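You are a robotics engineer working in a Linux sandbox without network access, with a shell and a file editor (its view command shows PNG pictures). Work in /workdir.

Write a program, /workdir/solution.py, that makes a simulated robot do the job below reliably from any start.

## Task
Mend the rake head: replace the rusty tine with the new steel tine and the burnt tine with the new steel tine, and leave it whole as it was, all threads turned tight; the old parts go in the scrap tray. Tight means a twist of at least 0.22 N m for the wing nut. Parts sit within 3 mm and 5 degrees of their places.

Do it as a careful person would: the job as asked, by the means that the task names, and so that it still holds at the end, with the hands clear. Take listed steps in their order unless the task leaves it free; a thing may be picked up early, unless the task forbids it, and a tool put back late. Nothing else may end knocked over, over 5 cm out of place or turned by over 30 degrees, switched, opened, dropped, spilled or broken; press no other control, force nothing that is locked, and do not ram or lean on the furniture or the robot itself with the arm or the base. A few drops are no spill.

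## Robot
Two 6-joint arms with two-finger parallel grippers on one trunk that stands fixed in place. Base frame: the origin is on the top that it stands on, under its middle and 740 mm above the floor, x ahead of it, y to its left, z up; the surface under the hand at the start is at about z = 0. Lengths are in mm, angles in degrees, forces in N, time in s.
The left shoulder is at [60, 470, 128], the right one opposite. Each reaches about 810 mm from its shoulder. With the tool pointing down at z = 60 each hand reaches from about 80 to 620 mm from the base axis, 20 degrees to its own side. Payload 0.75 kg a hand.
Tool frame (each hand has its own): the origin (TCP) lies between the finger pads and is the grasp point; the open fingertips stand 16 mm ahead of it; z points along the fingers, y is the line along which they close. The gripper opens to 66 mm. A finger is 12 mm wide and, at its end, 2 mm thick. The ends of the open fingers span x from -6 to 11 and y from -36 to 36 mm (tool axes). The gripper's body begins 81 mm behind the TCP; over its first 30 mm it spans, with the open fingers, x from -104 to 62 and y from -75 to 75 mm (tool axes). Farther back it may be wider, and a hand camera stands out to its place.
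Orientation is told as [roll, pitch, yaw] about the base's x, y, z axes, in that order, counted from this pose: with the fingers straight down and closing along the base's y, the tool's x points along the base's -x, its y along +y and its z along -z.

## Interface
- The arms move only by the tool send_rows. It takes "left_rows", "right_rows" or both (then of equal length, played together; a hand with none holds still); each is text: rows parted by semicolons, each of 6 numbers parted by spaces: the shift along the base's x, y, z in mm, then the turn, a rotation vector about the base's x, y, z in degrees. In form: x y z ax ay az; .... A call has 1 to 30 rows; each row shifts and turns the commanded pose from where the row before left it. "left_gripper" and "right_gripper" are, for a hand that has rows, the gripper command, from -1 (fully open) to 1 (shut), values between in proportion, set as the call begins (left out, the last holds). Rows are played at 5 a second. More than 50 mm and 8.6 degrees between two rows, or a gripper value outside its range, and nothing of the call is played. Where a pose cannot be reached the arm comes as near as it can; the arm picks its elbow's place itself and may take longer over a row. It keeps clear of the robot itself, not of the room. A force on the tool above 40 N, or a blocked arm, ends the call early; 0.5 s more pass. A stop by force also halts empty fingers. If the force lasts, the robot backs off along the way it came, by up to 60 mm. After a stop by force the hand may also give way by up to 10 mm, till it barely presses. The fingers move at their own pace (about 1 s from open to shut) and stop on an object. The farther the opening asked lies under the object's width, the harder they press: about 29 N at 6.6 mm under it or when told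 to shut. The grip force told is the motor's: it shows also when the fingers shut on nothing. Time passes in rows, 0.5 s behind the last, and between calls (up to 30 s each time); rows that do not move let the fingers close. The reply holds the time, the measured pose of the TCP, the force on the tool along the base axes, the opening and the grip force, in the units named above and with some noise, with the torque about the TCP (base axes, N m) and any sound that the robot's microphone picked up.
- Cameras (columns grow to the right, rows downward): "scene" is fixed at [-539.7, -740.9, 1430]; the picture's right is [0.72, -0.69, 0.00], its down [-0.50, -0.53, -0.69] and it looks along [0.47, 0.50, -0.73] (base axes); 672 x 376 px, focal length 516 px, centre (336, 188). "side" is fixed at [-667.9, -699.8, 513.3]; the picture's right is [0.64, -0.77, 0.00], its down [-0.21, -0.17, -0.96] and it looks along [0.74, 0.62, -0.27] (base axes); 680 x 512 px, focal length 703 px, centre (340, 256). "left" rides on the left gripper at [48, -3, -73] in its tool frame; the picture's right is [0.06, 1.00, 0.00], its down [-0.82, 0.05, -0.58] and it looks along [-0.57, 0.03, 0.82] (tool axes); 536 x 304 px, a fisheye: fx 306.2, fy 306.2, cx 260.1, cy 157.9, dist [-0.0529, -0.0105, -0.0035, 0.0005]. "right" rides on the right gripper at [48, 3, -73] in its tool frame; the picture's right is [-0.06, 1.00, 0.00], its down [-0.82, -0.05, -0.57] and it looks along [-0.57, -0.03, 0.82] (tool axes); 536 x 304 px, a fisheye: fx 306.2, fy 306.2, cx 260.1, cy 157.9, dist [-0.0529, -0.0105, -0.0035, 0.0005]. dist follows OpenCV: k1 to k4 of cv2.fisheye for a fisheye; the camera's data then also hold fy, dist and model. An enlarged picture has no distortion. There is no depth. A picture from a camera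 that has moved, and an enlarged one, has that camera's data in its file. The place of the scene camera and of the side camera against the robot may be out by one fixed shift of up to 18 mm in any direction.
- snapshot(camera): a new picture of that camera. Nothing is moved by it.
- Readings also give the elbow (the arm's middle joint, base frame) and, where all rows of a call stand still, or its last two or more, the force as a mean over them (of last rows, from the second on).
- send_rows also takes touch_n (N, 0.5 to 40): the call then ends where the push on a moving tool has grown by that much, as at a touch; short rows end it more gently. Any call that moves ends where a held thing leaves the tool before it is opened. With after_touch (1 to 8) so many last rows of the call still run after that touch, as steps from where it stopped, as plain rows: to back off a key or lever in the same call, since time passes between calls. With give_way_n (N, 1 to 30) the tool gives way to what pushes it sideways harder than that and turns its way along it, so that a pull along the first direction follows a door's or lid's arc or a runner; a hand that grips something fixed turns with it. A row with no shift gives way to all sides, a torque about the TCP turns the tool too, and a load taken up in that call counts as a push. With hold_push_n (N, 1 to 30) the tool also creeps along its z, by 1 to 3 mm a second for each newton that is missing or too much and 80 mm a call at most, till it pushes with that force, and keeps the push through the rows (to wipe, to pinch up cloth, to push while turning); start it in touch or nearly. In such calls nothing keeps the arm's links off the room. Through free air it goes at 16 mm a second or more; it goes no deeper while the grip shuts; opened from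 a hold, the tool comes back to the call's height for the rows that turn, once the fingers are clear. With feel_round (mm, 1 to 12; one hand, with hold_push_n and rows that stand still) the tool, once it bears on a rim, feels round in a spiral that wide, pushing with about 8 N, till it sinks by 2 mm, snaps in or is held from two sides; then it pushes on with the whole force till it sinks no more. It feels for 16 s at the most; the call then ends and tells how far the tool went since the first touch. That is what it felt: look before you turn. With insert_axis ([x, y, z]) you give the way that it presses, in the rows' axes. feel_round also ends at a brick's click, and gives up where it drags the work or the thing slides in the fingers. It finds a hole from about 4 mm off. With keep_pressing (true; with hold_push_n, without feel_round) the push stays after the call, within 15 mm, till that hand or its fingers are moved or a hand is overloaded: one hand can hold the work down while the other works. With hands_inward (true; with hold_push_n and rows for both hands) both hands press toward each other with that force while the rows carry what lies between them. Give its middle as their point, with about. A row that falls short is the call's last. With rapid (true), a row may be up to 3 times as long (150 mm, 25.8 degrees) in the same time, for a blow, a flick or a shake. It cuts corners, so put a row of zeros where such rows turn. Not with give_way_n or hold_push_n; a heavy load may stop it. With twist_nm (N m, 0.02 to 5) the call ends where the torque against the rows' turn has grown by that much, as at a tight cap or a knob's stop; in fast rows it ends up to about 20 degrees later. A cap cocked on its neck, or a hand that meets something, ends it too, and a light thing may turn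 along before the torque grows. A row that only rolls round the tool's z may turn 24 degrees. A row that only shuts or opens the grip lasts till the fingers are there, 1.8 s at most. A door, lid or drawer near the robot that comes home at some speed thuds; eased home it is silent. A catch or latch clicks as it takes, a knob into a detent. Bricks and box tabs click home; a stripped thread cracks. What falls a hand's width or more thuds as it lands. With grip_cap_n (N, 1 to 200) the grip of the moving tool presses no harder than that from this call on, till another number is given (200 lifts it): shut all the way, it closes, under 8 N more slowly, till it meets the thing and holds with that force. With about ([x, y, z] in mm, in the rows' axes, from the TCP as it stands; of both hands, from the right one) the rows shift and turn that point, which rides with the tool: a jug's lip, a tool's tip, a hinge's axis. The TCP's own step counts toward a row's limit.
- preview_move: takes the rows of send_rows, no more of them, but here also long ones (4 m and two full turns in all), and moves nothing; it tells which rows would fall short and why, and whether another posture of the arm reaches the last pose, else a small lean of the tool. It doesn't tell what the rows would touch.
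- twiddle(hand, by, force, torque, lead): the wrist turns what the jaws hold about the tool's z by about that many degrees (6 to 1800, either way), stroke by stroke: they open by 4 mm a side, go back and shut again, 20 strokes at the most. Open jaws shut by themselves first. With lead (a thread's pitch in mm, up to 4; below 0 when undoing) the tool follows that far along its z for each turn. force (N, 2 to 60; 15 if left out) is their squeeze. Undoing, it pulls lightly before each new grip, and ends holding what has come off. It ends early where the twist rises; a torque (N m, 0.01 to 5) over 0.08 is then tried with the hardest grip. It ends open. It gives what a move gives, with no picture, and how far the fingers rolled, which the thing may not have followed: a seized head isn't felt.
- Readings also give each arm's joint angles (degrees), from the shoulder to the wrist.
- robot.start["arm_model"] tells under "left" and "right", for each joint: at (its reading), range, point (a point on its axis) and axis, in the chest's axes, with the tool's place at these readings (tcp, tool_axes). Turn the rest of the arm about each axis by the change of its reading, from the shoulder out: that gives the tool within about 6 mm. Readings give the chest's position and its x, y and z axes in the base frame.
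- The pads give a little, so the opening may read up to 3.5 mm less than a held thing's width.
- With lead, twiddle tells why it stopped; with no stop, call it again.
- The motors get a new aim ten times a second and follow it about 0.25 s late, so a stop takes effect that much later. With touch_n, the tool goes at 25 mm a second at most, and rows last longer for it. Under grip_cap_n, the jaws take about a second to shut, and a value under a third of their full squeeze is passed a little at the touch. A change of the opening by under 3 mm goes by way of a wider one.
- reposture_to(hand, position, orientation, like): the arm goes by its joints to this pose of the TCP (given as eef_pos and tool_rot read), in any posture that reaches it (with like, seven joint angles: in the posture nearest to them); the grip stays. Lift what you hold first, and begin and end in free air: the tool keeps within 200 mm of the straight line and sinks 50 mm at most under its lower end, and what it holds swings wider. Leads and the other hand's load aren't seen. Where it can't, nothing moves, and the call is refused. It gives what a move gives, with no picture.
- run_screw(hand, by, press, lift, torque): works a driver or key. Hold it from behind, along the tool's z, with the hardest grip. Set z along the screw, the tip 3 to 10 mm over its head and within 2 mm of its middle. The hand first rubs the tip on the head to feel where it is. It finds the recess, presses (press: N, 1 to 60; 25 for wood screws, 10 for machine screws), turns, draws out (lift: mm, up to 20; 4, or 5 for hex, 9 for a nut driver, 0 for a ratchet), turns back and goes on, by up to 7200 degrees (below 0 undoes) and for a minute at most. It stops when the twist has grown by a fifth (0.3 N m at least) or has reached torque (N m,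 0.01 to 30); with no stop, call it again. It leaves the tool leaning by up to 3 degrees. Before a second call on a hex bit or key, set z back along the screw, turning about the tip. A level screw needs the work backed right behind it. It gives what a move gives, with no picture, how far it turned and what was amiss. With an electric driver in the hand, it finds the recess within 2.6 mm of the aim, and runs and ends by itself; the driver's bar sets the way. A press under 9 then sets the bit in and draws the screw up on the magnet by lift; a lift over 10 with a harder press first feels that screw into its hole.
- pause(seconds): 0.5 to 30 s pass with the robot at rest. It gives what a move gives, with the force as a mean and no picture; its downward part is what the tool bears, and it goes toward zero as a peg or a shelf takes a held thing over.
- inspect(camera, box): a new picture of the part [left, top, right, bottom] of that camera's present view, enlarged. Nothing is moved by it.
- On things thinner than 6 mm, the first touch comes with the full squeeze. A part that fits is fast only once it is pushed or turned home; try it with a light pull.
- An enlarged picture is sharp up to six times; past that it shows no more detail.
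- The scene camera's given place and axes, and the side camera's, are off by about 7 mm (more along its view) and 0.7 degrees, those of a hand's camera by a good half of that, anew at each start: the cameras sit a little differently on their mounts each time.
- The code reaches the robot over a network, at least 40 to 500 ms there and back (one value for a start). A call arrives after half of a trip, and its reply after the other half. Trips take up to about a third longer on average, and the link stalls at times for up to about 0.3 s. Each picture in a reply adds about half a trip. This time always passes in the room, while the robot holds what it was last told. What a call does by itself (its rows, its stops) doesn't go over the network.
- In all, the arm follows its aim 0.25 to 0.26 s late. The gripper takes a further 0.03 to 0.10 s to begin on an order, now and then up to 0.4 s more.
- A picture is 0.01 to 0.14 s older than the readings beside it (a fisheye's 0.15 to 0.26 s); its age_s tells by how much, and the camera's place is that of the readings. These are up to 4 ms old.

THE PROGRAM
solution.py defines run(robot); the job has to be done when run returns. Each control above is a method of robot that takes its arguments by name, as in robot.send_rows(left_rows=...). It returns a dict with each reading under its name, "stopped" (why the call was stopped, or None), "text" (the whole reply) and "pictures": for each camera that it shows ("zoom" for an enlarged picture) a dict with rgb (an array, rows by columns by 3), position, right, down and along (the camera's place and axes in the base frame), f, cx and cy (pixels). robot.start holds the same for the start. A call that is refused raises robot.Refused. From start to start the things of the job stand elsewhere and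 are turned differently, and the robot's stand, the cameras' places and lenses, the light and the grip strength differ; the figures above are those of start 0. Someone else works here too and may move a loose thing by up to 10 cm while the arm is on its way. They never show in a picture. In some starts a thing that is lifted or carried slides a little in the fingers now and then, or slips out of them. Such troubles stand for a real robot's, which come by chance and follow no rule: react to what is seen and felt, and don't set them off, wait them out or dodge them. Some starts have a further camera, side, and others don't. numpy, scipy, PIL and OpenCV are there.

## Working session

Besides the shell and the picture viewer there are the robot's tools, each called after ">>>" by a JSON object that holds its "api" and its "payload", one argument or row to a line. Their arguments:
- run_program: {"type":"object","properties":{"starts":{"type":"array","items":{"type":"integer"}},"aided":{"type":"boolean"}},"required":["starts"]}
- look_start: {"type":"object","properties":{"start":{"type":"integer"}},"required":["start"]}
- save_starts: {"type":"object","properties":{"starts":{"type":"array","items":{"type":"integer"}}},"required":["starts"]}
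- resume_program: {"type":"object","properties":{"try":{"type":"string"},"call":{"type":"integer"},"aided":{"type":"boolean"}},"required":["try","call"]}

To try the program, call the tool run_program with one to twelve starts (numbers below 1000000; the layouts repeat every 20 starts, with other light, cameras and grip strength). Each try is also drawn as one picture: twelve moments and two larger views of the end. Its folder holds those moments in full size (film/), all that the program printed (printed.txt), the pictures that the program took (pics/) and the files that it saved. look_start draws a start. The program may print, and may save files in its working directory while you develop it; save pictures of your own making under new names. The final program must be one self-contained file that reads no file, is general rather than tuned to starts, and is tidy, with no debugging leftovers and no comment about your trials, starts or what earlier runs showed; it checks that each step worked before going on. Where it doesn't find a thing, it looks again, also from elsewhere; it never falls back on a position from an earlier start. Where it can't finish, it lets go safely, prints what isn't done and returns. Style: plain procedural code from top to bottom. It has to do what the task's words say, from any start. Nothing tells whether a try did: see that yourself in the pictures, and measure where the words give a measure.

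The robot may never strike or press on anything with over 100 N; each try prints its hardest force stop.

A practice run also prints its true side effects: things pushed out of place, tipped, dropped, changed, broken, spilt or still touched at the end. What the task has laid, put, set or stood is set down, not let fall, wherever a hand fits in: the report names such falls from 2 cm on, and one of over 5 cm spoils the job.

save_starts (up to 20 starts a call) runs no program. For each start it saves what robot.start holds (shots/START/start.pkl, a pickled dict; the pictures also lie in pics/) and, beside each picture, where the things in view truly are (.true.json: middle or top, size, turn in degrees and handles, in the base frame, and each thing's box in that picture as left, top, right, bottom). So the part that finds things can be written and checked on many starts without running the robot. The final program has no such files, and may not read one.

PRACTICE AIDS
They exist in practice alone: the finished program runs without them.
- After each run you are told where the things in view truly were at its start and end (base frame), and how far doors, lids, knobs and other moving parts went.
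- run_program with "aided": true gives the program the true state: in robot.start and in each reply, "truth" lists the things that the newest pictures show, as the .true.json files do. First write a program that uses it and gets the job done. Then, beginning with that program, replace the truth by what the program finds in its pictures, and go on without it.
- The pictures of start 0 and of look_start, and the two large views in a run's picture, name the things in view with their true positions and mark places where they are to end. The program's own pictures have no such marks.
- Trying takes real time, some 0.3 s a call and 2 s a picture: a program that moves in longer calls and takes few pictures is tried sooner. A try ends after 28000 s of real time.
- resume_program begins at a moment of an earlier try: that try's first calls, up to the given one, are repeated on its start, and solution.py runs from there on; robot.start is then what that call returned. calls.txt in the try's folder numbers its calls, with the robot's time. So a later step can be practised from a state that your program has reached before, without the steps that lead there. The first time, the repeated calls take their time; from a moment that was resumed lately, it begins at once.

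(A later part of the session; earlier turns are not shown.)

View /workdir/pics/scenes.png

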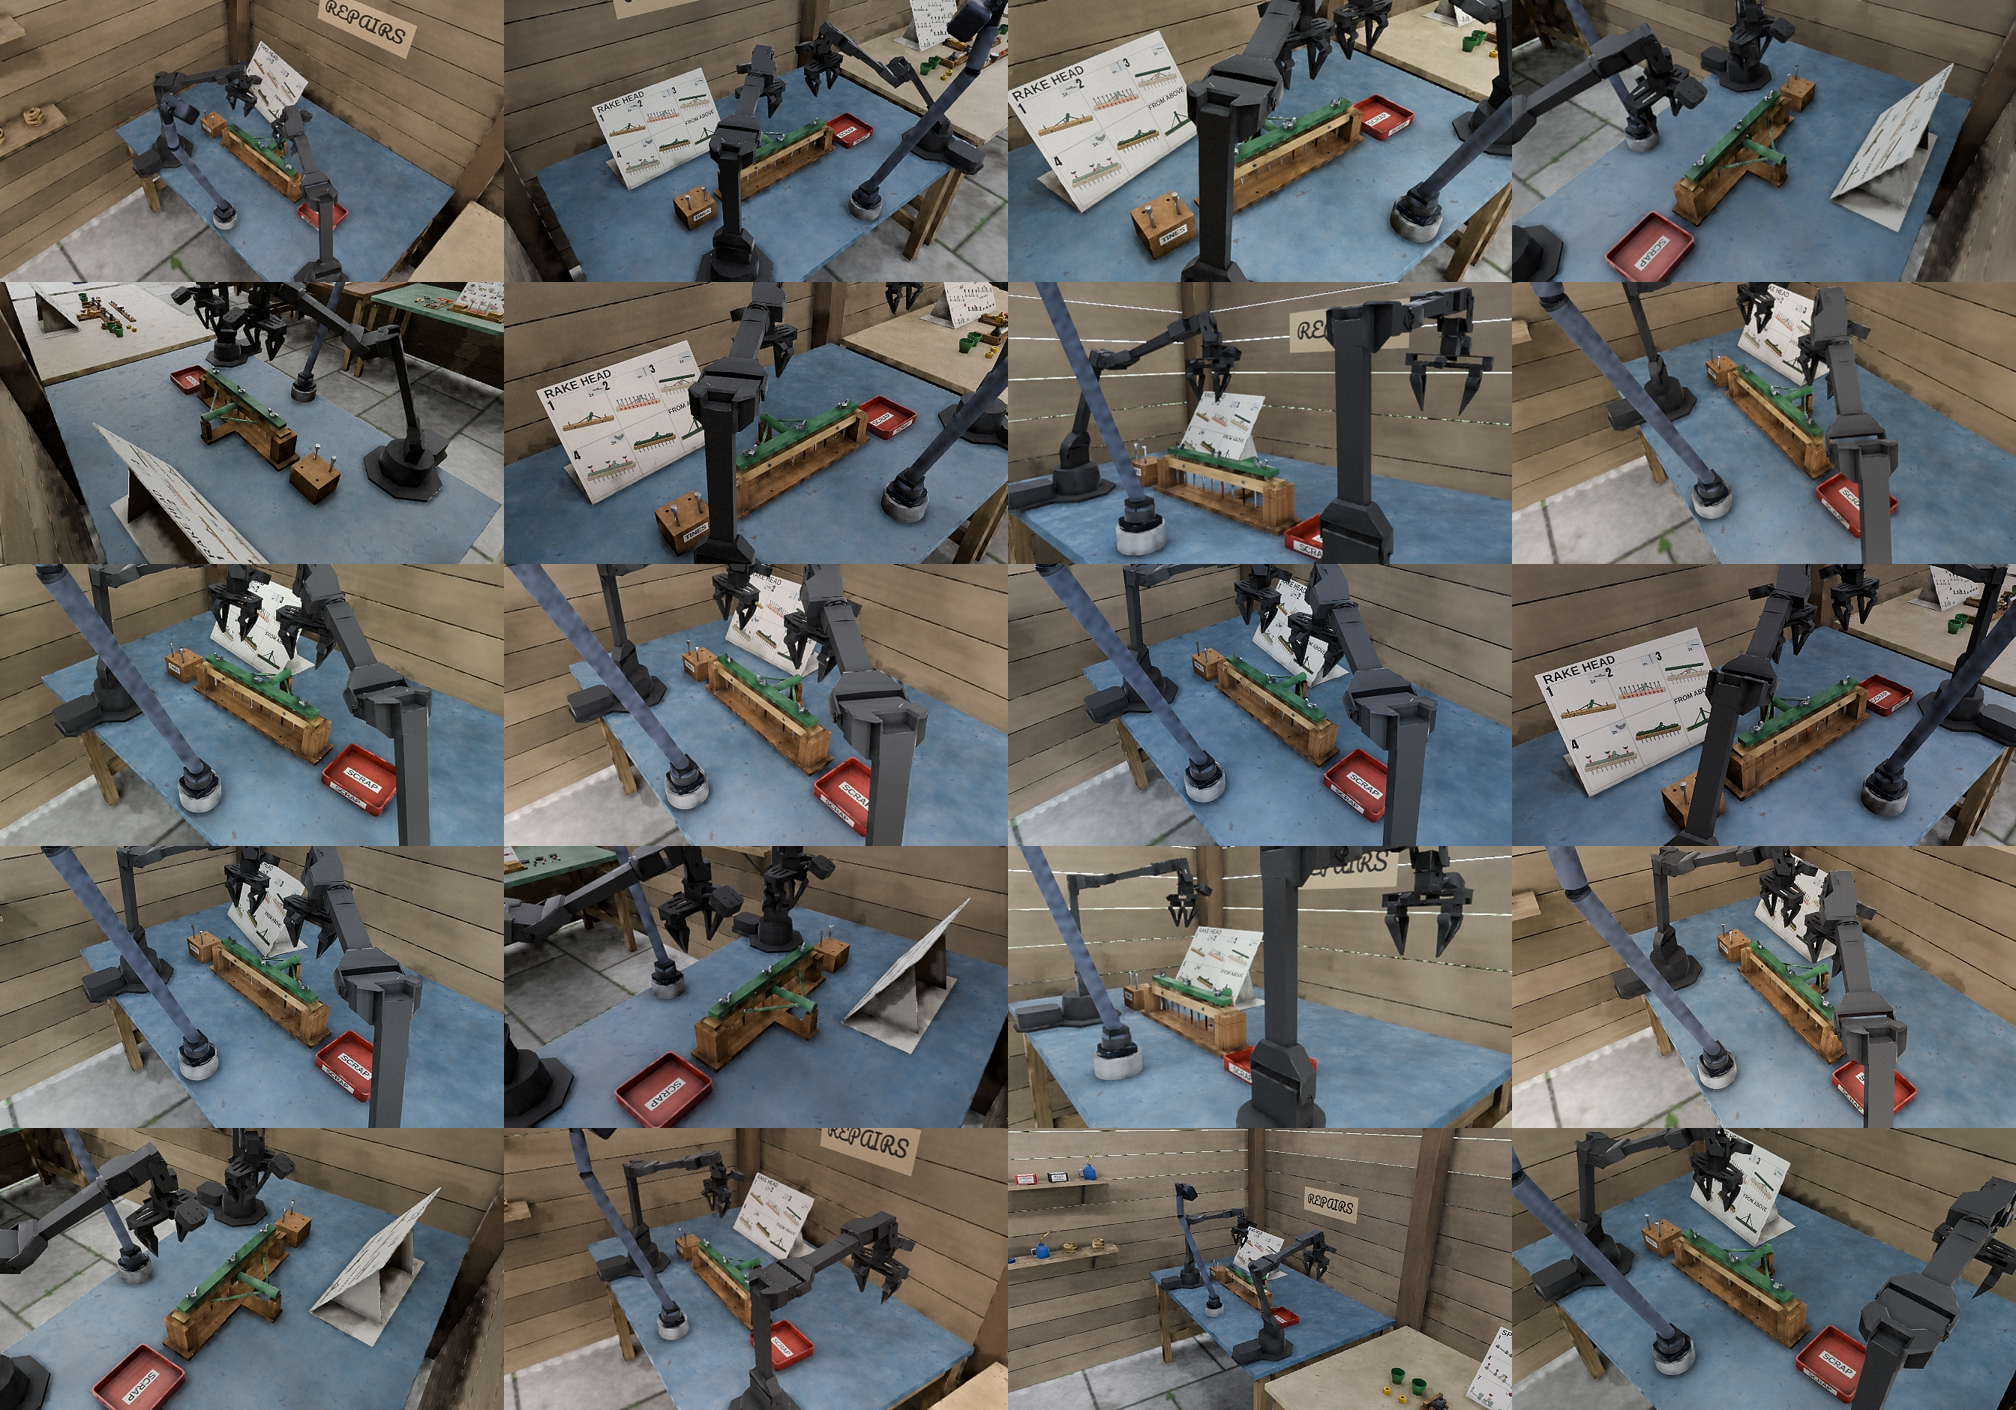

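```bash
cd /workdir && cat > solution.py <<'E'
import numpy as np, time, inspect as insp
def run(robot):
    print([m for m in dir(robot) if not m.startswith('_')])
    t=time.time()
    r=robot.inspect(camera='scene',box=[0,30,280,290]); print(r['text']); print({k:(v if k!='rgb' else v.shape) for k,v in r['pictures']['zoom'].items()})
    r=robot.inspect(camera='scene',box=[140,240,280,360])
    r=robot.inspect(camera='scene',box=[290,110,500,280])
    r=robot.inspect(camera='left',box=[180,20,360,130]); print(r['text']); print({k:(v if k!='rgb' else v.shape) for k,v in r['pictures']['zoom'].items()})
    r=robot.inspect(camera='right',box=[230,40,330,120])
    r=robot.snapshot(camera='right'); print(r['text'], list(r), list(r['pictures']))
    r=robot.send_rows(right_rows='0 0 10 0 0 0;0 0 0 0 0 0'); print(r['text'], list(r), list(r['pictures']))
    r=robot.pause(seconds=0.5); print(r['text'], list(r))
    r=robot.preview_move(right_rows='0 0 -100 0 0 0;0 0 0 0 0 170'); print(r['text'], list(r))
    print(time.time()-t)
E
```

```text
(no output)
```

>>> {"api": "run_program", "payload": {
  "starts": [2]
}}

```text
start 2: the program ran to its end; ended at 3 s after 9 calls; force stops 0; side effects: none; picture: runs/002_start2/film.png
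truly, at the start (base frame, mm): steel tine middle [310.0, 280.0, 72.0], turned -90.0 degrees; steel tine middle [310.0, 240.0, 72.0], turned -90.0 degrees; steel tine middle [310.0, 200.0, 72.0], turned -90.0 degrees; steel tine middle [310.0, 160.0, 72.0], turned -90.0 degrees; steel tine middle [310.0, 120.0, 72.0], turned -90.0 degrees; steel tine middle [286.0, 474.0, 79.0], turned -90.0 degrees; steel tine middle [310.0, 40.0, 72.0], turned -90.0 degrees; steel tine middle [286.0, 418.0, 79.0], turned -90.0 degrees; steel tine middle [310.0, -40.0, 72.0], turned -90.0 degrees; steel tine middle [310.0, -80.0, 72.0], turned -90.0 degrees; keeper strip middle [310.0, 100.0, 127.0], turned -90.0 degrees; wing nut middle [310.0, 260.0, 144.0], turned -90.0 degrees; wing nut middle [310.0, 100.0, 144.0], turned -90.0 degrees; wing nut middle [310.0, -60.0, 144.0], turned -90.0 degrees; rusty tine middle [310.0, 80.0, 72.0], turned -90.0 degrees; burnt tine middle [310.0, 0.0, 72.0], turned -90.0 degrees
truly, at the end (base frame, mm): steel tine middle [310.0, 280.0, 72.0], turned -90.0 degrees; steel tine middle [310.0, 240.0, 72.0], turned -90.0 degrees; steel tine middle [310.0, 200.0, 72.0], turned -90.0 degrees; steel tine middle [310.0, 160.0, 72.0], turned -90.0 degrees; steel tine middle [310.0, 120.0, 72.0], turned -90.0 degrees; steel tine middle [286.0, 474.0, 79.0], turned -90.0 degrees; steel tine middle [310.0, 40.0, 72.0], turned -90.0 degrees; steel tine middle [286.0, 418.0, 79.0], turned -90.0 degrees; steel tine middle [310.0, -40.0, 72.0], turned -90.0 degrees; steel tine middle [310.0, -80.0, 72.0], turned -90.0 degrees; keeper strip middle [310.0, 100.0, 127.0], turned -90.0 degrees; wing nut middle [310.0, 260.0, 144.0], turned -90.0 degrees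; wing nut middle [310.0, 100.0, 144.0], turned -90.0 degrees; wing nut middle [310.0, -60.0, 144.0], turned -90.0 degrees; rusty tine middle [310.0, 80.0, 72.0], turned -90.0 degrees; burnt tine middle [310.0, 0.0, 72.0], turned -90.0 degrees
 536, 3)}
taken ['stopped', 'text', 'taken', 'pictures'] ['right']
clock: 2.1
left_eef_pos: [260.3, 125.9, 297.6]
left_tool_rot: [1.2, 0.7, -0.2]
left_force: [-2.7, 3.6, -3.7]
left_wrist_torque: [-0.08, -0.08, -0.01]
left_gripper_width: 65.9
left_grasp_force: 0.0
left_joint angles: [59.8, 11.0, 0.0, 62.4, 0.0, 108.0, 59.5]
left_elbow: [118.1, 370.1, 411.0]
right_eef_pos: [277.2, -77.5, 308.2]
right_tool_rot: [-1.0, 0.5, 0.4]
right_force: [-5.6, -12.3, -8.7]
right_wrist_torque: [0.1, 0.02, 0.01]
right_gripper_width: 65.9
right_grasp_force: 0.0
right_joint angles: [61.1, 26.1, 0.0, 36.8, 0.0, 118.2, 60.7]
right_elbow: [150.0, -308.0, 370.9]
right joints allow a turn about the tool's z of: [110.0, -230.0]
chest position: [0.0, 0.0, 128.1]
chest axes: [[1.0, 0.0, 0.0], [0.0, 1.0, 0.0], [0.0, 0.0, 1.0]] ['stopped', 'text', 'clock', 'left_eef_pos', 'left_tool_rot', 'left_force', 'left_wrist_torque', 'left_gripper_width', 'left_grasp_force', 'left_joint angles', 'left_elbow', 'right_eef_pos', 'right_tool_rot', 'right_force', 'right_wrist_torque', 'right_gripper_width', 'right_grasp_force', 'right_joint angles', 'right_elbow', "right joints allow a turn about the tool's z of", 'chest position', 'chest axes', 'pictures'] []
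clock: 3.2
left_eef_pos: [260.3, 125.9, 297.7]
left_tool_rot: [1.1, 0.7, -0.2]
left_force: [-2.7, 3.7, -3.8]
left_mean force: [-2.2, 3.78, -3.47]
left_wrist_torque: [-0.11, -0.09, 0.03]
left_gripper_width: 65.9
left_grasp_force: 0.1
left_joint angles: [59.8, 11.0, 0.0, 62.4, 0.0, 108.0, 59.5]
left_elbow: [118.1, 370.1, 411.0]
right_eef_pos: [277.2, -77.4, 308.3]
right_tool_rot: [-1.0, 0.5, 0.4]
right_force: [-5.4, -11.4, -8.2]
right_mean force: [-6.03, -10.96, -8.32]
right_wrist_torque: [0.11, -0.01, 0.03]
right_gripper_width: 65.9
right_grasp_force: 0.0
right_joint angles: [61.1, 26.1, 0.0, 36.7, 0.0, 118.2, 60.7]
right_elbow: [150.0, -308.0, 370.9]
chest position: [0.0, 0.0, 128.1]
chest axes: [[1.0, 0.0, 0.0], [0.0, 1.0, 0.0], [0.0, 0.0, 1.0]] ['stopped', 'text', 'clock', 'left_eef_pos', 'left_tool_rot', 'left_force', 'left_mean force', 'left_wrist_torque', 'left_gripper_width', 'left_grasp_force', 'left_joint angles', 'left_elbow', 'right_eef_pos', 'right_tool_rot', 'right_force', 'right_mean force', 'right_wrist_torque', 'right_gripper_width', 'right_grasp_force', 'right_joint angles', 'right_elbow', 'chest position', 'chest axes', 'pictures']
every row is in reach ['stopped', 'text', 'every row is in reach', 'pictures']
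10.652730226516724
```

```bash
cd /workdir && ls runs/002_start2 runs/002_start2/pics; head -c 1800 runs/002_start2/printed.txt; cat runs/002_start2/calls.txt; python3 -c "
from PIL import Image
import glob
for f in sorted(glob.glob('runs/002_start2/pics/*.png')): print(f,Image.open(f).size)"
```

```text
runs/002_start2:
calls.txt
film
film.png
pics
printed.txt
solution.py

runs/002_start2/pics:
000_left.json
000_left.png
000_right.json
000_right.png
000_scene.json
000_scene.png
000_side.json
000_side.png
001_zoom.json
001_zoom.png
002_zoom.json
002_zoom.png
003_zoom.json
003_zoom.png
004_zoom.json
004_zoom.png
005_zoom.json
005_zoom.png
006_right.json
006_right.png
['Refused', 'start']
1.45 times; it has an f, cx and cy of its own
{'position': array([-251.8,  620.8,  680.4]), 'right': array([-0.6063, -0.7953,  0.    ]), 'down': array([-0.4797,  0.3657, -0.7976]), 'along': array([ 0.6343, -0.4836, -0.6032]), 'f': 747.0, 'cx': 485.9, 'cy': 228.5, 'age_s': 0.096, 'rgb': (376, 672, 3)}
2.63 times; it has an f, cx and cy of its own
{'position': array([213.9, 121.4, 371.3]), 'right': array([-0.0547,  0.9982,  0.0214]), 'down': array([0.8239, 0.0331, 0.5659]), 'along': array([ 0.5642,  0.0487, -0.8242]), 'f': 803.9, 'cx': 235.9, 'cy': 511.5, 'age_s': 0.23, 'rgb': (536, 536, 3)}
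taken ['stopped', 'text', 'taken', 'pictures'] ['right']
clock: 2.1
left_eef_pos: [260.3, 125.9, 297.6]
left_tool_rot: [1.2, 0.7, -0.2]
left_force: [-2.7, 3.6, -3.7]
left_wrist_torque: [-0.08, -0.08, -0.01]
left_gripper_width: 65.9
left_grasp_force: 0.0
left_joint angles: [59.8, 11.0, 0.0, 62.4, 0.0, 108.0, 59.5]
left_elbow: [118.1, 370.1, 411.0]
right_eef_pos: [277.2, -77.5, 308.2]
right_tool_rot: [-1.0, 0.5, 0.4]
right_force: [-5.6, -12.3, -8.7]
right_wrist_torque: [0.1, 0.02, 0.01]
right_gripper_width: 65.9
right_grasp_force: 0.0
right_joint angles: [61.1, 26.1, 0.0, 36.8, 0.0, 118.2, 60.7]
right_elbow: [150.0, -308.0, 370.9]
right joints allow a turn about the tool's z of: [110.0, -230.0]
chest position: [0.0, 0.0, 128.1]
chest axes: [[1.0, 0.0, 0.0], [0.0, 1.0, 0.0], [0.0, 0.0, 1.0]] ['stopped', 'text', 'clock', 'left_eef_pos', 'left_tool_rot', 'left_force', 'left_wrist_torque', 'left_gripper_width', 'left_grasp_force', 'left_joint angles', 'left_elbow', 'right_eef_pos', 'right_tool_rot', 'right_force', 'right_wrist_torque', 'right_gripper_width', 'right_grasp_force', 'right_joint angles', 'right_elbow', "right joints allow a turn about the tool's z of", 'che1 0.1 s inspect
2 0.3 s inspect
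3 0.5 s inspect
4 0.7 s inspect
5 0.8 s inspect
6 1.0 s snapshot
7 2.1 s send_rows
8 3.2 s pause
9 3.3 s preview_move
runs/002_start2/pics/000_left.png (536, 304)
runs/002_start2/pics/000_right.png (536, 304)
runs/002_start2/pics/000_scene.png (672, 376)
runs/002_start2/pics/000_side.png (680, 512)
runs/002_start2/pics/001_zoom.png (672, 376)
runs/002_start2/pics/002_zoom.png (672, 376)
runs/002_start2/pics/003_zoom.png (672, 376)
runs/002_start2/pics/004_zoom.png (536, 536)
runs/002_start2/pics/005_zoom.png (536, 536)
runs/002_start2/pics/006_right.png (536, 304)
```

```bash
cd /workdir && cat > mont.py <<'E'
import sys
from PIL import Image, ImageDraw
# mont.py out cols scale files...
out,cols,sc=sys.argv[1],int(sys.argv[2]),float(sys.argv[3]); fs=sys.argv[4:]
ims=[Image.open(f).convert('RGB') for f in fs]
ims=[i.resize((int(i.width*sc),int(i.height*sc)),Image.LANCZOS) for i in ims]
w=max(i.width for i in ims);h=max(i.height for i in ims)
W=Image.new('RGB',(cols*w,((len(ims)+cols-1)//cols)*h))
for k,i in enumerate(ims):
    ImageDraw.Draw(i).text((3,3),fs[k].split('/')[-1][:-4],fill=(255,255,0))
    W.paste(i,((k%cols)*w,(k//cols)*h))
W.save(out)
E
python3 mont.py pics/m.png 3 1 runs/002_start2/pics/00[1-5]_zoom.png runs/002_start2/pics/006_right.png
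```

```text
(no output)
```

View /workdir/pics/m.png

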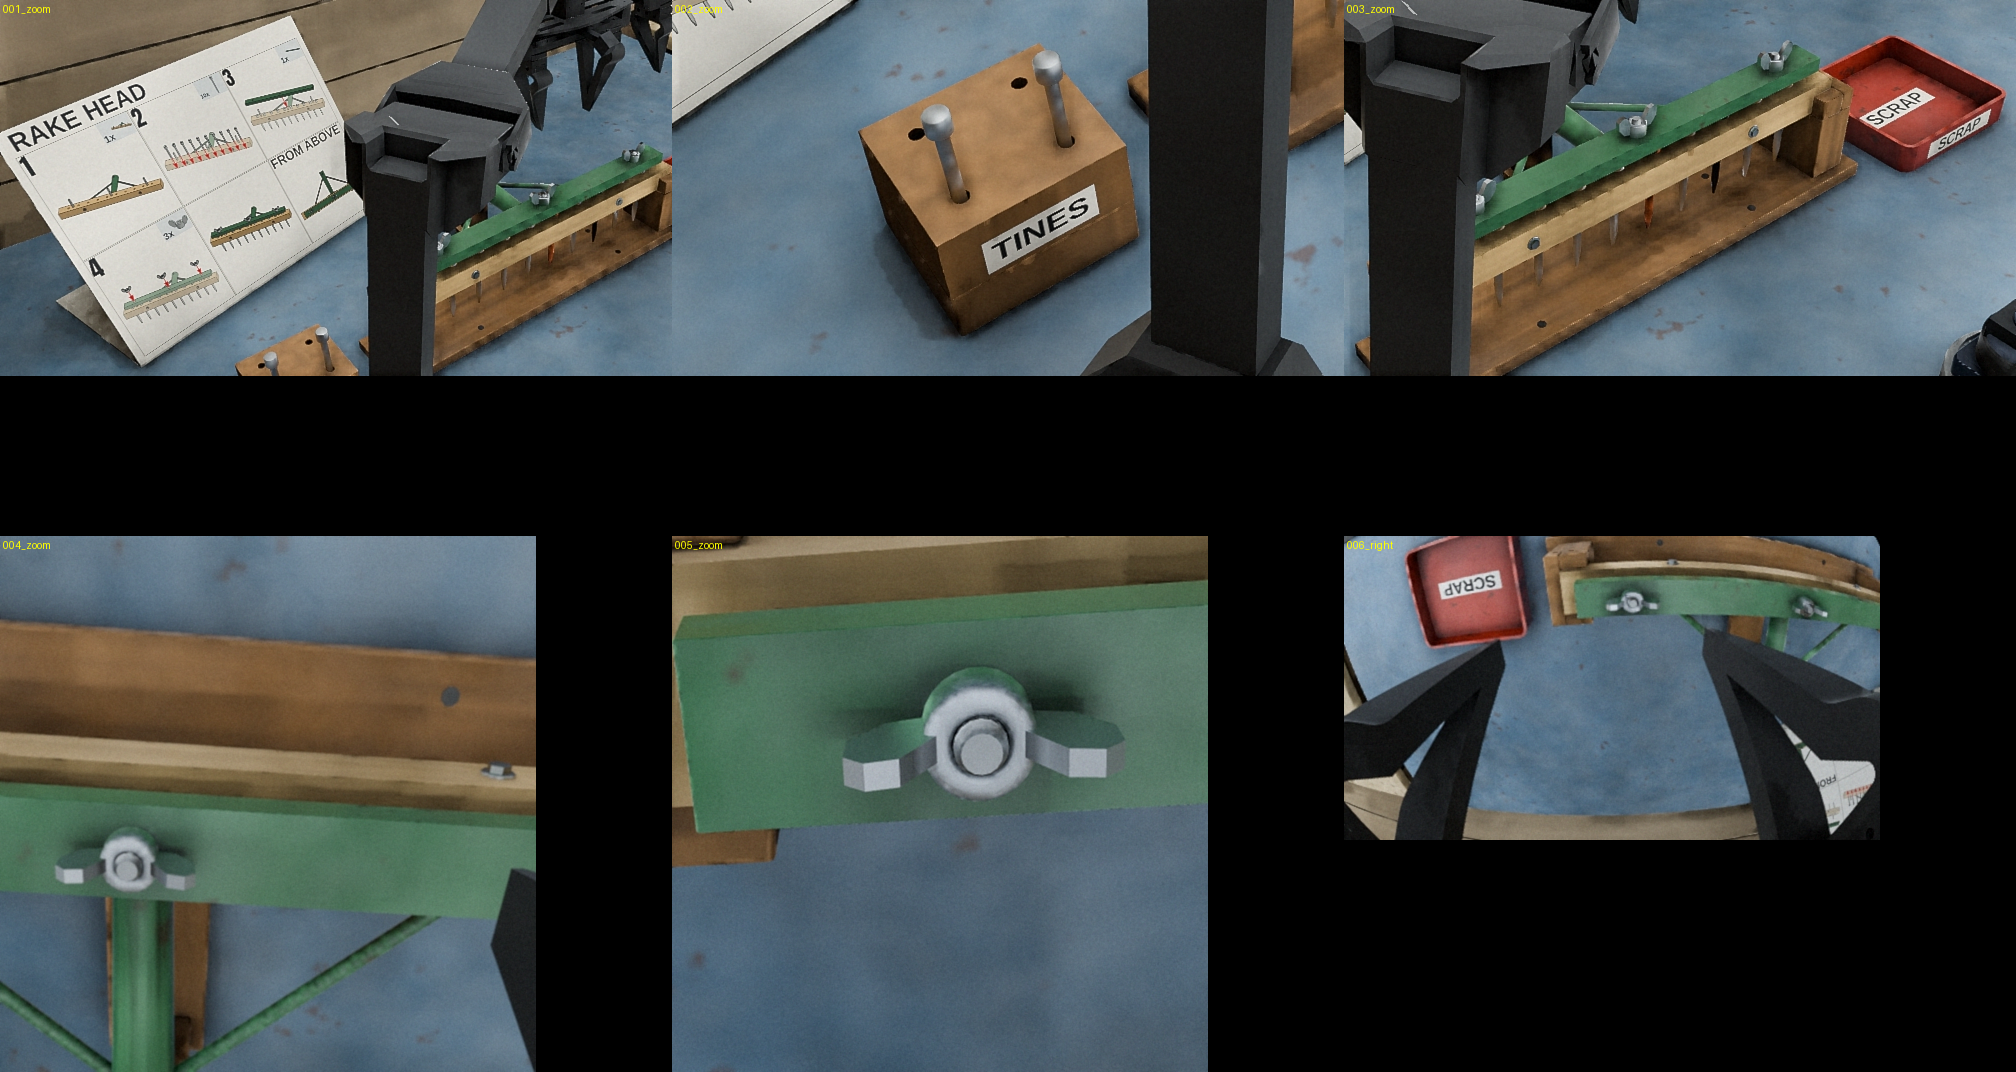

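```bash
cd /workdir && mkdir -p dev && cat > dev/base.py <<'E'
import numpy as np, cv2, pickle, time
from scipy.spatial.transform import Rotation as Rot
DOWN=np.diag([-1.,1.,-1.])
LOG=[]
S={}
def rpy(r,p,y): return Rot.from_euler('xyz',[r,p,y],degrees=True).as_matrix()@DOWN
def rv(R): return Rot.from_matrix(R).as_rotvec(degrees=True)
def rm(v): return Rot.from_rotvec(v,degrees=True).as_matrix()
def call(name,**k):
    t=time.time()
    r=getattr(S['robot'],name)(**k)
    if 'clock' in r: S['r']=r
    e={a:b for a,b in r.items() if a!='pictures'}
    e['pics']={c:{a:b for a,b in p.items() if a!='rgb'} for c,p in r.get('pictures',{}).items()}
    LOG.append(dict(name=name,args=k,r=e,last={a:b for a,b in S['r'].items() if a not in('pictures','arm_model','text')},dt=time.time()-t))
    return r
def pose(h): return np.array(S['r'][h+'_eef_pos']),rpy(*S['r'][h+'_tool_rot'])
def txt(rows): return ';'.join(' '.join('%.3f'%x for x in r) for r in rows)
def step(h,d,w=(0,0,0),mm=25,deg=8,still=0,grip=None,**k):
    d=np.array(d,float);w=np.array(w,float)
    n=int(max(1,np.ceil(np.linalg.norm(d)/mm),np.ceil(np.linalg.norm(w)/deg)))
    rows=[list(d/n)+list(w/n)]*n+[[0]*6]*still
    if grip is not None: k[h+'_gripper']=grip
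    for i in range(0,len(rows),30):
        r=call('send_rows',**{h+'_rows':txt(rows[i:i+30])},**k)
        if r['stopped']: print('STOP',r['stopped']); break
    return r
def goto(h,p,R,n=1,**k):
    for i in range(n):
        p0,R0=pose(h)
        r=step(h,np.array(p)-p0,rv(R@R0.T),**k)
    return r
def show(h,tag=''):
    r=S['r'];print(tag,r['clock'],r[h+'_eef_pos'],r[h+'_tool_rot'],'F',r[h+'_force'],'T',r[h+'_wrist_torque'],'w',r[h+'_gripper_width'],r[h+'_grasp_force'],r['stopped'] or '')
def run(robot):
    S['robot']=robot;S['r']=robot.start
    try: main(robot)
    finally: pickle.dump(LOG,open('log.pkl','wb'))
E
cat > dev/e1.py <<'E'
def main(robot):
    h='right'
    goto(h,[310,-60,215],rpy(0,0,0));show(h,'a')
    call('snapshot',camera=h)
    print('small steps')
    for ax in range(3):
        for s in [1]*6+[-1]*8+[1]*2:
            p0,_=pose(h);d=np.zeros(3);d[ax]=s
            step(h,d);print(ax,s,np.round(pose(h)[0]-p0,1),S['r'][h+'_tool_rot'],S['r'][h+'_force'])
    call('snapshot',camera=h)
    for yaw in (45,90,135,-45,-90):
        goto(h,[310,-60,215],rpy(0,0,yaw),n=2);show(h,'yaw')
        call('snapshot',camera=h)
    goto(h,[310,-60,260],rpy(0,0,0),n=2)
    goto(h,[200,-60,200],rpy(0,-30,0),n=2);show(h)
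    call('snapshot',camera=h)
    goto(h,[210,-60,120],rpy(0,-40,0),n=2);show(h)
    call('snapshot',camera=h)
    call('inspect',camera=h,box=[150,0,400,200])
    goto(h,[230,-20,280],rpy(0,0,0),n=2);show(h)
    call('snapshot',camera=h)
    step(h,[0,0,0],grip=1,still=6);call('snapshot',camera=h);call('inspect',camera=h,box=[215,90,305,180])
    step(h,[0,0,0],grip=0.5,still=6);show(h);call('inspect',camera=h,box=[190,70,330,210])
E
cat dev/base.py dev/e1.py > solution.py
```

```text
(no output)
```

>>> {"api": "run_program", "payload": {
  "starts": [0]
}}

```text
start 0: the program ran to its end; ended at 91 s after 83 calls; force stops 0; side effects: none; picture: runs/003_start0/film.png
truly, at the start (base frame, mm): steel tine middle [310.0, 280.0, 72.0], turned -90.0 degrees; steel tine middle [310.0, 240.0, 72.0], turned -90.0 degrees; steel tine middle [310.0, 200.0, 72.0], turned -90.0 degrees; steel tine middle [310.0, 160.0, 72.0], turned -90.0 degrees; steel tine middle [310.0, 120.0, 72.0], turned -90.0 degrees; steel tine middle [286.0, 474.0, 79.0], turned -90.0 degrees; steel tine middle [310.0, 40.0, 72.0], turned -90.0 degrees; steel tine middle [286.0, 418.0, 79.0], turned -90.0 degrees; steel tine middle [310.0, -40.0, 72.0], turned -90.0 degrees; steel tine middle [310.0, -80.0, 72.0], turned -90.0 degrees; keeper strip middle [310.0, 100.0, 127.0], turned -90.0 degrees; wing nut middle [310.0, 260.0, 144.0], turned -90.0 degrees; wing nut middle [310.0, 100.0, 144.0], turned -90.0 degrees; wing nut middle [310.0, -60.0, 144.0], turned -90.0 degrees; rusty tine middle [310.0, 80.0, 72.0], turned -90.0 degrees; burnt tine middle [310.0, 0.0, 72.0], turned -90.0 degrees
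truly, at the end (base frame, mm): steel tine middle [310.0, 280.0, 72.0], turned -90.0 degrees; steel tine middle [310.0, 240.0, 72.0], turned -90.0 degrees; steel tine middle [310.0, 200.0, 72.0], turned -90.0 degrees; steel tine middle [310.0, 160.0, 72.0], turned -90.0 degrees; steel tine middle [310.0, 120.0, 72.0], turned -90.0 degrees; steel tine middle [286.0, 474.0, 79.0], turned -90.0 degrees; steel tine middle [310.0, 40.0, 72.0], turned -90.0 degrees; steel tine middle [286.0, 418.0, 79.0], turned -90.0 degrees; steel tine middle [310.0, -40.0, 72.0], turned -90.0 degrees; steel tine middle [310.0, -80.0, 72.0], turned -90.0 degrees; keeper strip middle [310.0, 100.0, 127.0], turned -90.0 degrees; wing nut middle [310.0, 260.0, 144.0], turned -90.0 degrees; wing nut middle [310.0, 100.0, 144.0], turned -90.0 degrees; wing nut middle [310.0, -60.0, 144.0], turned -90.0 degrees; rusty tine middle [310.0, 80.0, 72.0], turned -90.0 degrees; burnt tine middle [310.0, 0.0, 72.0], turned -90.0 degrees
 [-0.1  1.3  2.8] [0.1, 0.1, -0.1] [-6.3, -11.3, -5.7]
1 1 [0.  0.2 0.1] [0.1, 0.1, -0.1] [-5.5, -9.1, -3.9]
1 -1 [0.  0.2 0.1] [0.1, 0.1, -0.1] [-5.1, -9.3, -4.5]
1 -1 [0. 0. 0.] [0.1, 0.1, -0.1] [-1.5, -3.4, -0.4]
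1 -1 [-0.1  0.1  0. ] [0.1, 0.1, -0.1] [-0.5, -1.9, 0.3]
1 -1 [ 0.   0.2 -0.7] [0.2, 0.0, -0.1] [3.4, 6.7, 3.9]
1 -1 [-0.2 -0.6 -3.6] [-0.1, 0.2, -0.1] [5.5, 9.3, 3.7]
1 -1 [-0.4 -0.5 -1.6] [-0.3, 0.3, -0.1] [5.9, 12.0, 4.2]
1 -1 [-0.2 -0.7 -0.7] [-0.4, 0.4, -0.1] [6.7, 12.1, 4.9]
1 -1 [ 0.  -0.2  0. ] [-0.4, 0.4, -0.1] [7.1, 12.0, 4.1]
1 1 [ 0.  -0.1  0.1] [-0.4, 0.4, -0.1] [4.6, 8.0, 1.8]
1 1 [-0.1  0.   0.1] [-0.4, 0.4, -0.1] [2.4, 3.7, -0.2]
2 1 [-0.7 -0.4  0.6] [-0.5, 0.5, -0.1] [-2.7, -5.2, -3.9]
2 1 [ 0.  -0.4  1.6] [-0.6, 0.5, -0.1] [-2.4, -3.7, -5.6]
2 1 [-0.1 -0.3  0.9] [-0.6, 0.6, -0.1] [-2.8, -4.6, -5.3]
2 1 [0.  0.  0.3] [-0.6, 0.5, -0.1] [-2.2, -3.8, -4.2]
2 1 [-0.1 -0.2  0.8] [-0.6, 0.5, -0.1] [-1.7, -4.7, -4.5]
2 1 [ 0.  -0.1  1. ] [-0.6, 0.5, -0.1] [-2.4, -4.7, -4.9]
2 -1 [0.1 0.1 0.3] [-0.6, 0.5, -0.1] [-2.3, -3.4, -5.1]
2 -1 [0.1 0.1 0.2] [-0.5, 0.5, -0.1] [-0.7, 0.3, -1.9]
2 -1 [ 0.6  1.2 -0.3] [-0.2, 0.3, -0.1] [4.3, 8.1, 2.4]
2 -1 [0.1 0.2 0. ] [-0.1, 0.2, -0.1] [3.0, 5.1, 2.3]
2 -1 [ 0.2  0.2 -1.4] [-0.1, 0.2, -0.1] [4.6, 8.7, 3.9]
2 -1 [ 0.1  0.3 -1.1] [0.0, 0.2, -0.1] [4.8, 8.0, 3.9]
2 -1 [ 0.  -0.1  0. ] [0.0, 0.2, -0.1] [4.6, 7.7, 4.6]
2 -1 [ 0.1  0.2 -0.8] [0.0, 0.2, -0.1] [6.4, 8.8, 4.7]
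2 1 [-0.2 -0.2  0. ] [0.0, 0.2, -0.1] [2.7, 4.3, 0.2]
2 1 [ 0.  -0.1  0.1] [-0.1, 0.2, -0.1] [2.6, 3.0, 0.8]
yaw 56.7 [310.5, -61.0, 219.6] [0.1, -0.2, 45.2] F [-7.2, -10.7, -5.5] T [-0.08, 0.01, -0.06] w 66.0 0.0 
yaw 60.4 [315.3, -59.3, 213.9] [-0.3, -0.2, 89.9] F [4.0, 5.9, 3.5] T [-0.05, 0.1, 0.07] w 66.0 0.1 
yaw 64.2 [311.1, -58.4, 212.0] [0.1, -0.1, 135.3] F [7.3, 10.6, 3.6] T [-0.02, 0.01, -0.08] w 66.0 0.1 
yaw 69.3 [305.7, -60.9, 220.0] [-1.5, -2.2, -126.1] F [-6.6, -9.9, -4.7] T [0.02, -0.11, -0.08] w 66.0 0.1 
yaw 72.0 [306.0, -60.4, 220.0] [-1.5, -2.2, -126.1] F [-6.0, -11.4, -5.3] T [0.06, -0.08, 0.03] w 66.0 0.0 
 76.8 [301.9, -58.1, 220.0] [-1.1, -2.3, -125.5] F [-7.2, -12.0, -5.3] T [0.07, 0.01, -0.01] w 66.0 0.1 
 79.4 [300.7, -57.2, 220.2] [-0.8, -2.2, -125.2] F [-3.2, -6.7, -3.8] T [0.0, 0.03, -0.01] w 66.0 0.0 
 82.5 [298.2, -55.2, 220.1] [-0.6, -2.1, -124.8] F [-0.3, -1.5, -0.1] T [-0.03, 0.11, 0.06] w 66.0 0.0 
 90.0 [297.5, -54.4, 220.0] [-0.6, -2.0, -124.7] F [2.9, 5.2, 2.8] T [-0.09, 0.01, 0.0] w 15.8 0.0
```

```bash
cd /workdir; d=$(ls -d runs/* | tail -1); cat $d/printed.txt; python3 mont.py pics/m.png 3 1 $(ls $d/pics/*.png | grep -v 000_ | tail -n +2 | head -12)
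```

```text
a 1.5 [308.1, -61.3, 219.6] [0.4, -0.2, -0.1] F [0.7, 1.2, 3.1] T [-0.07, -0.02, -0.08] w 66.0 0.0 
small steps
0 1 [ 0.2 -0.2 -1.2] [0.4, -0.1, 0.0] [-0.7, -0.4, 1.8]
0 1 [ 0.4 -0.1 -2.4] [0.0, 0.1, 0.0] [-5.0, -7.8, -3.7]
0 1 [ 0.6 -0.4 -1.3] [-0.2, 0.2, 0.0] [-7.5, -11.7, -5.8]
0 1 [ 1.3  0.6 -0.1] [-0.2, 0.2, 0.0] [-7.5, -10.7, -5.6]
0 1 [ 0.7 -0.4  0.3] [-0.2, 0.2, 0.0] [-6.8, -9.3, -4.4]
0 1 [ 0.9 -0.2 -0.3] [-0.2, 0.2, 0.0] [-7.4, -10.8, -5.3]
0 -1 [ 0.2 -0.1  0.1] [-0.2, 0.2, 0.0] [-3.8, -5.3, -1.9]
0 -1 [0.2 0.1 0. ] [-0.1, 0.2, 0.0] [-0.7, -0.5, 0.2]
0 -1 [ 0.1  0.2 -0.1] [-0.1, 0.2, 0.0] [1.9, 3.2, 2.4]
0 -1 [-0.1  0.  -0.6] [-0.1, 0.2, 0.0] [4.4, 6.9, 3.5]
0 -1 [-0.1  0.  -0.1] [-0.1, 0.2, 0.0] [3.3, 4.9, 2.8]
0 -1 [-0.9  0.1 -1.3] [-0.2, 0.3, -0.1] [4.7, 7.0, 4.1]
0 -1 [-1.   0.  -0.6] [-0.3, 0.3, -0.1] [5.1, 8.1, 4.0]
0 -1 [-0.4  0.  -0.8] [-0.4, 0.4, -0.1] [7.0, 9.4, 3.9]
0 1 [-0.1  0.  -0.1] [-0.4, 0.4, 0.0] [5.6, 8.6, 4.0]
0 1 [0.1 0.3 0. ] [-0.3, 0.3, 0.0] [3.4, 5.7, 2.3]
1 1 [0.5 0.4 0. ] [-0.2, 0.3, -0.1] [4.1, 5.7, 1.7]
1 1 [-0.1  0.1  0.1] [-0.2, 0.2, 0.0] [0.0, -0.1, -1.9]
1 1 [-0.3 -0.4  0.2] [-0.3, 0.3, 0.0] [-4.3, -6.7, -4.1]
1 1 [0.  0.3 0.4] [-0.2, 0.3, -0.1] [-3.9, -8.5, -4.5]
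1 1 [-0.1  1.3  2.8] [0.1, 0.1, -0.1] [-6.3, -11.3, -5.7]
1 1 [0.  0.2 0.1] [0.1, 0.1, -0.1] [-5.5, -9.1, -3.9]
1 -1 [0.  0.2 0.1] [0.1, 0.1, -0.1] [-5.1, -9.3, -4.5]
1 -1 [0. 0. 0.] [0.1, 0.1, -0.1] [-1.5, -3.4, -0.4]
1 -1 [-0.1  0.1  0. ] [0.1, 0.1, -0.1] [-0.5, -1.9, 0.3]
1 -1 [ 0.   0.2 -0.7] [0.2, 0.0, -0.1] [3.4, 6.7, 3.9]
1 -1 [-0.2 -0.6 -3.6] [-0.1, 0.2, -0.1] [5.5, 9.3, 3.7]
1 -1 [-0.4 -0.5 -1.6] [-0.3, 0.3, -0.1] [5.9, 12.0, 4.2]
1 -1 [-0.2 -0.7 -0.7] [-0.4, 0.4, -0.1] [6.7, 12.1, 4.9]
1 -1 [ 0.  -0.2  0. ] [-0.4, 0.4, -0.1] [7.1, 12.0, 4.1]
1 1 [ 0.  -0.1  0.1] [-0.4, 0.4, -0.1] [4.6, 8.0, 1.8]
1 1 [-0.1  0.   0.1] [-0.4, 0.4, -0.1] [2.4, 3.7, -0.2]
2 1 [-0.7 -0.4  0.6] [-0.5, 0.5, -0.1] [-2.7, -5.2, -3.9]
2 1 [ 0.  -0.4  1.6] [-0.6, 0.5, -0.1] [-2.4, -3.7, -5.6]
2 1 [-0.1 -0.3  0.9] [-0.6, 0.6, -0.1] [-2.8, -4.6, -5.3]
2 1 [0.  0.  0.3] [-0.6, 0.5, -0.1] [-2.2, -3.8, -4.2]
2 1 [-0.1 -0.2  0.8] [-0.6, 0.5, -0.1] [-1.7, -4.7, -4.5]
2 1 [ 0.  -0.1  1. ] [-0.6, 0.5, -0.1] [-2.4, -4.7, -4.9]
2 -1 [0.1 0.1 0.3] [-0.6, 0.5, -0.1] [-2.3, -3.4, -5.1]
2 -1 [0.1 0.1 0.2] [-0.5, 0.5, -0.1] [-0.7, 0.3, -1.9]
2 -1 [ 0.6  1.2 -0.3] [-0.2, 0.3, -0.1] [4.3, 8.1, 2.4]
2 -1 [0.1 0.2 0. ] [-0.1, 0.2, -0.1] [3.0, 5.1, 2.3]
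2 -1 [ 0.2  0.2 -1.4] [-0.1, 0.2, -0.1] [4.6, 8.7, 3.9]
2 -1 [ 0.1  0.3 -1.1] [0.0, 0.2, -0.1] [4.8, 8.0, 3.9]
2 -1 [ 0.  -0.1  0. ] [0.0, 0.2, -0.1] [4.6, 7.7, 4.6]
2 -1 [ 0.1  0.2 -0.8] [0.0, 0.2, -0.1] [6.4, 8.8, 4.7]
2 1 [-0.2 -0.2  0. ] [0.0, 0.2, -0.1] [2.7, 4.3, 0.2]
2 1 [ 0.  -0.1  0.1] [-0.1, 0.2, -0.1] [2.6, 3.0, 0.8]
yaw 56.7 [310.5, -61.0, 219.6] [0.1, -0.2, 45.2] F [-7.2, -10.7, -5.5] T [-0.08, 0.01, -0.06] w 66.0 0.0 
yaw 60.4 [315.3, -59.3, 213.9] [-0.3, -0.2, 89.9] F [4.0, 5.9, 3.5] T [-0.05, 0.1, 0.07] w 66.0 0.1 
yaw 64.2 [311.1, -58.4, 212.0] [0.1, -0.1, 135.3] F [7.3, 10.6, 3.6] T [-0.02, 0.01, -0.08] w 66.0 0.1 
yaw 69.3 [305.7, -60.9, 220.0] [-1.5, -2.2, -126.1] F [-6.6, -9.9, -4.7] T [0.02, -0.11, -0.08] w 66.0 0.1 
yaw 72.0 [306.0, -60.4, 220.0] [-1.5, -2.2, -126.1] F [-6.0, -11.4, -5.3] T [0.06, -0.08, 0.03] w 66.0 0.0 
 76.8 [301.9, -58.1, 220.0] [-1.1, -2.3, -125.5] F [-7.2, -12.0, -5.3] T [0.07, 0.01, -0.01] w 66.0 0.1 
 79.4 [300.7, -57.2, 220.2] [-0.8, -2.2, -125.2] F [-3.2, -6.7, -3.8] T [0.0, 0.03, -0.01] w 66.0 0.0 
 82.5 [298.2, -55.2, 220.1] [-0.6, -2.1, -124.8] F [-0.3, -1.5, -0.1] T [-0.03, 0.11, 0.06] w 66.0 0.0 
 90.0 [297.5, -54.4, 220.0] [-0.6, -2.0, -124.7] F [2.9, 5.2, 2.8] T [-0.09, 0.01, 0.0] w 15.8 0.0 
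```

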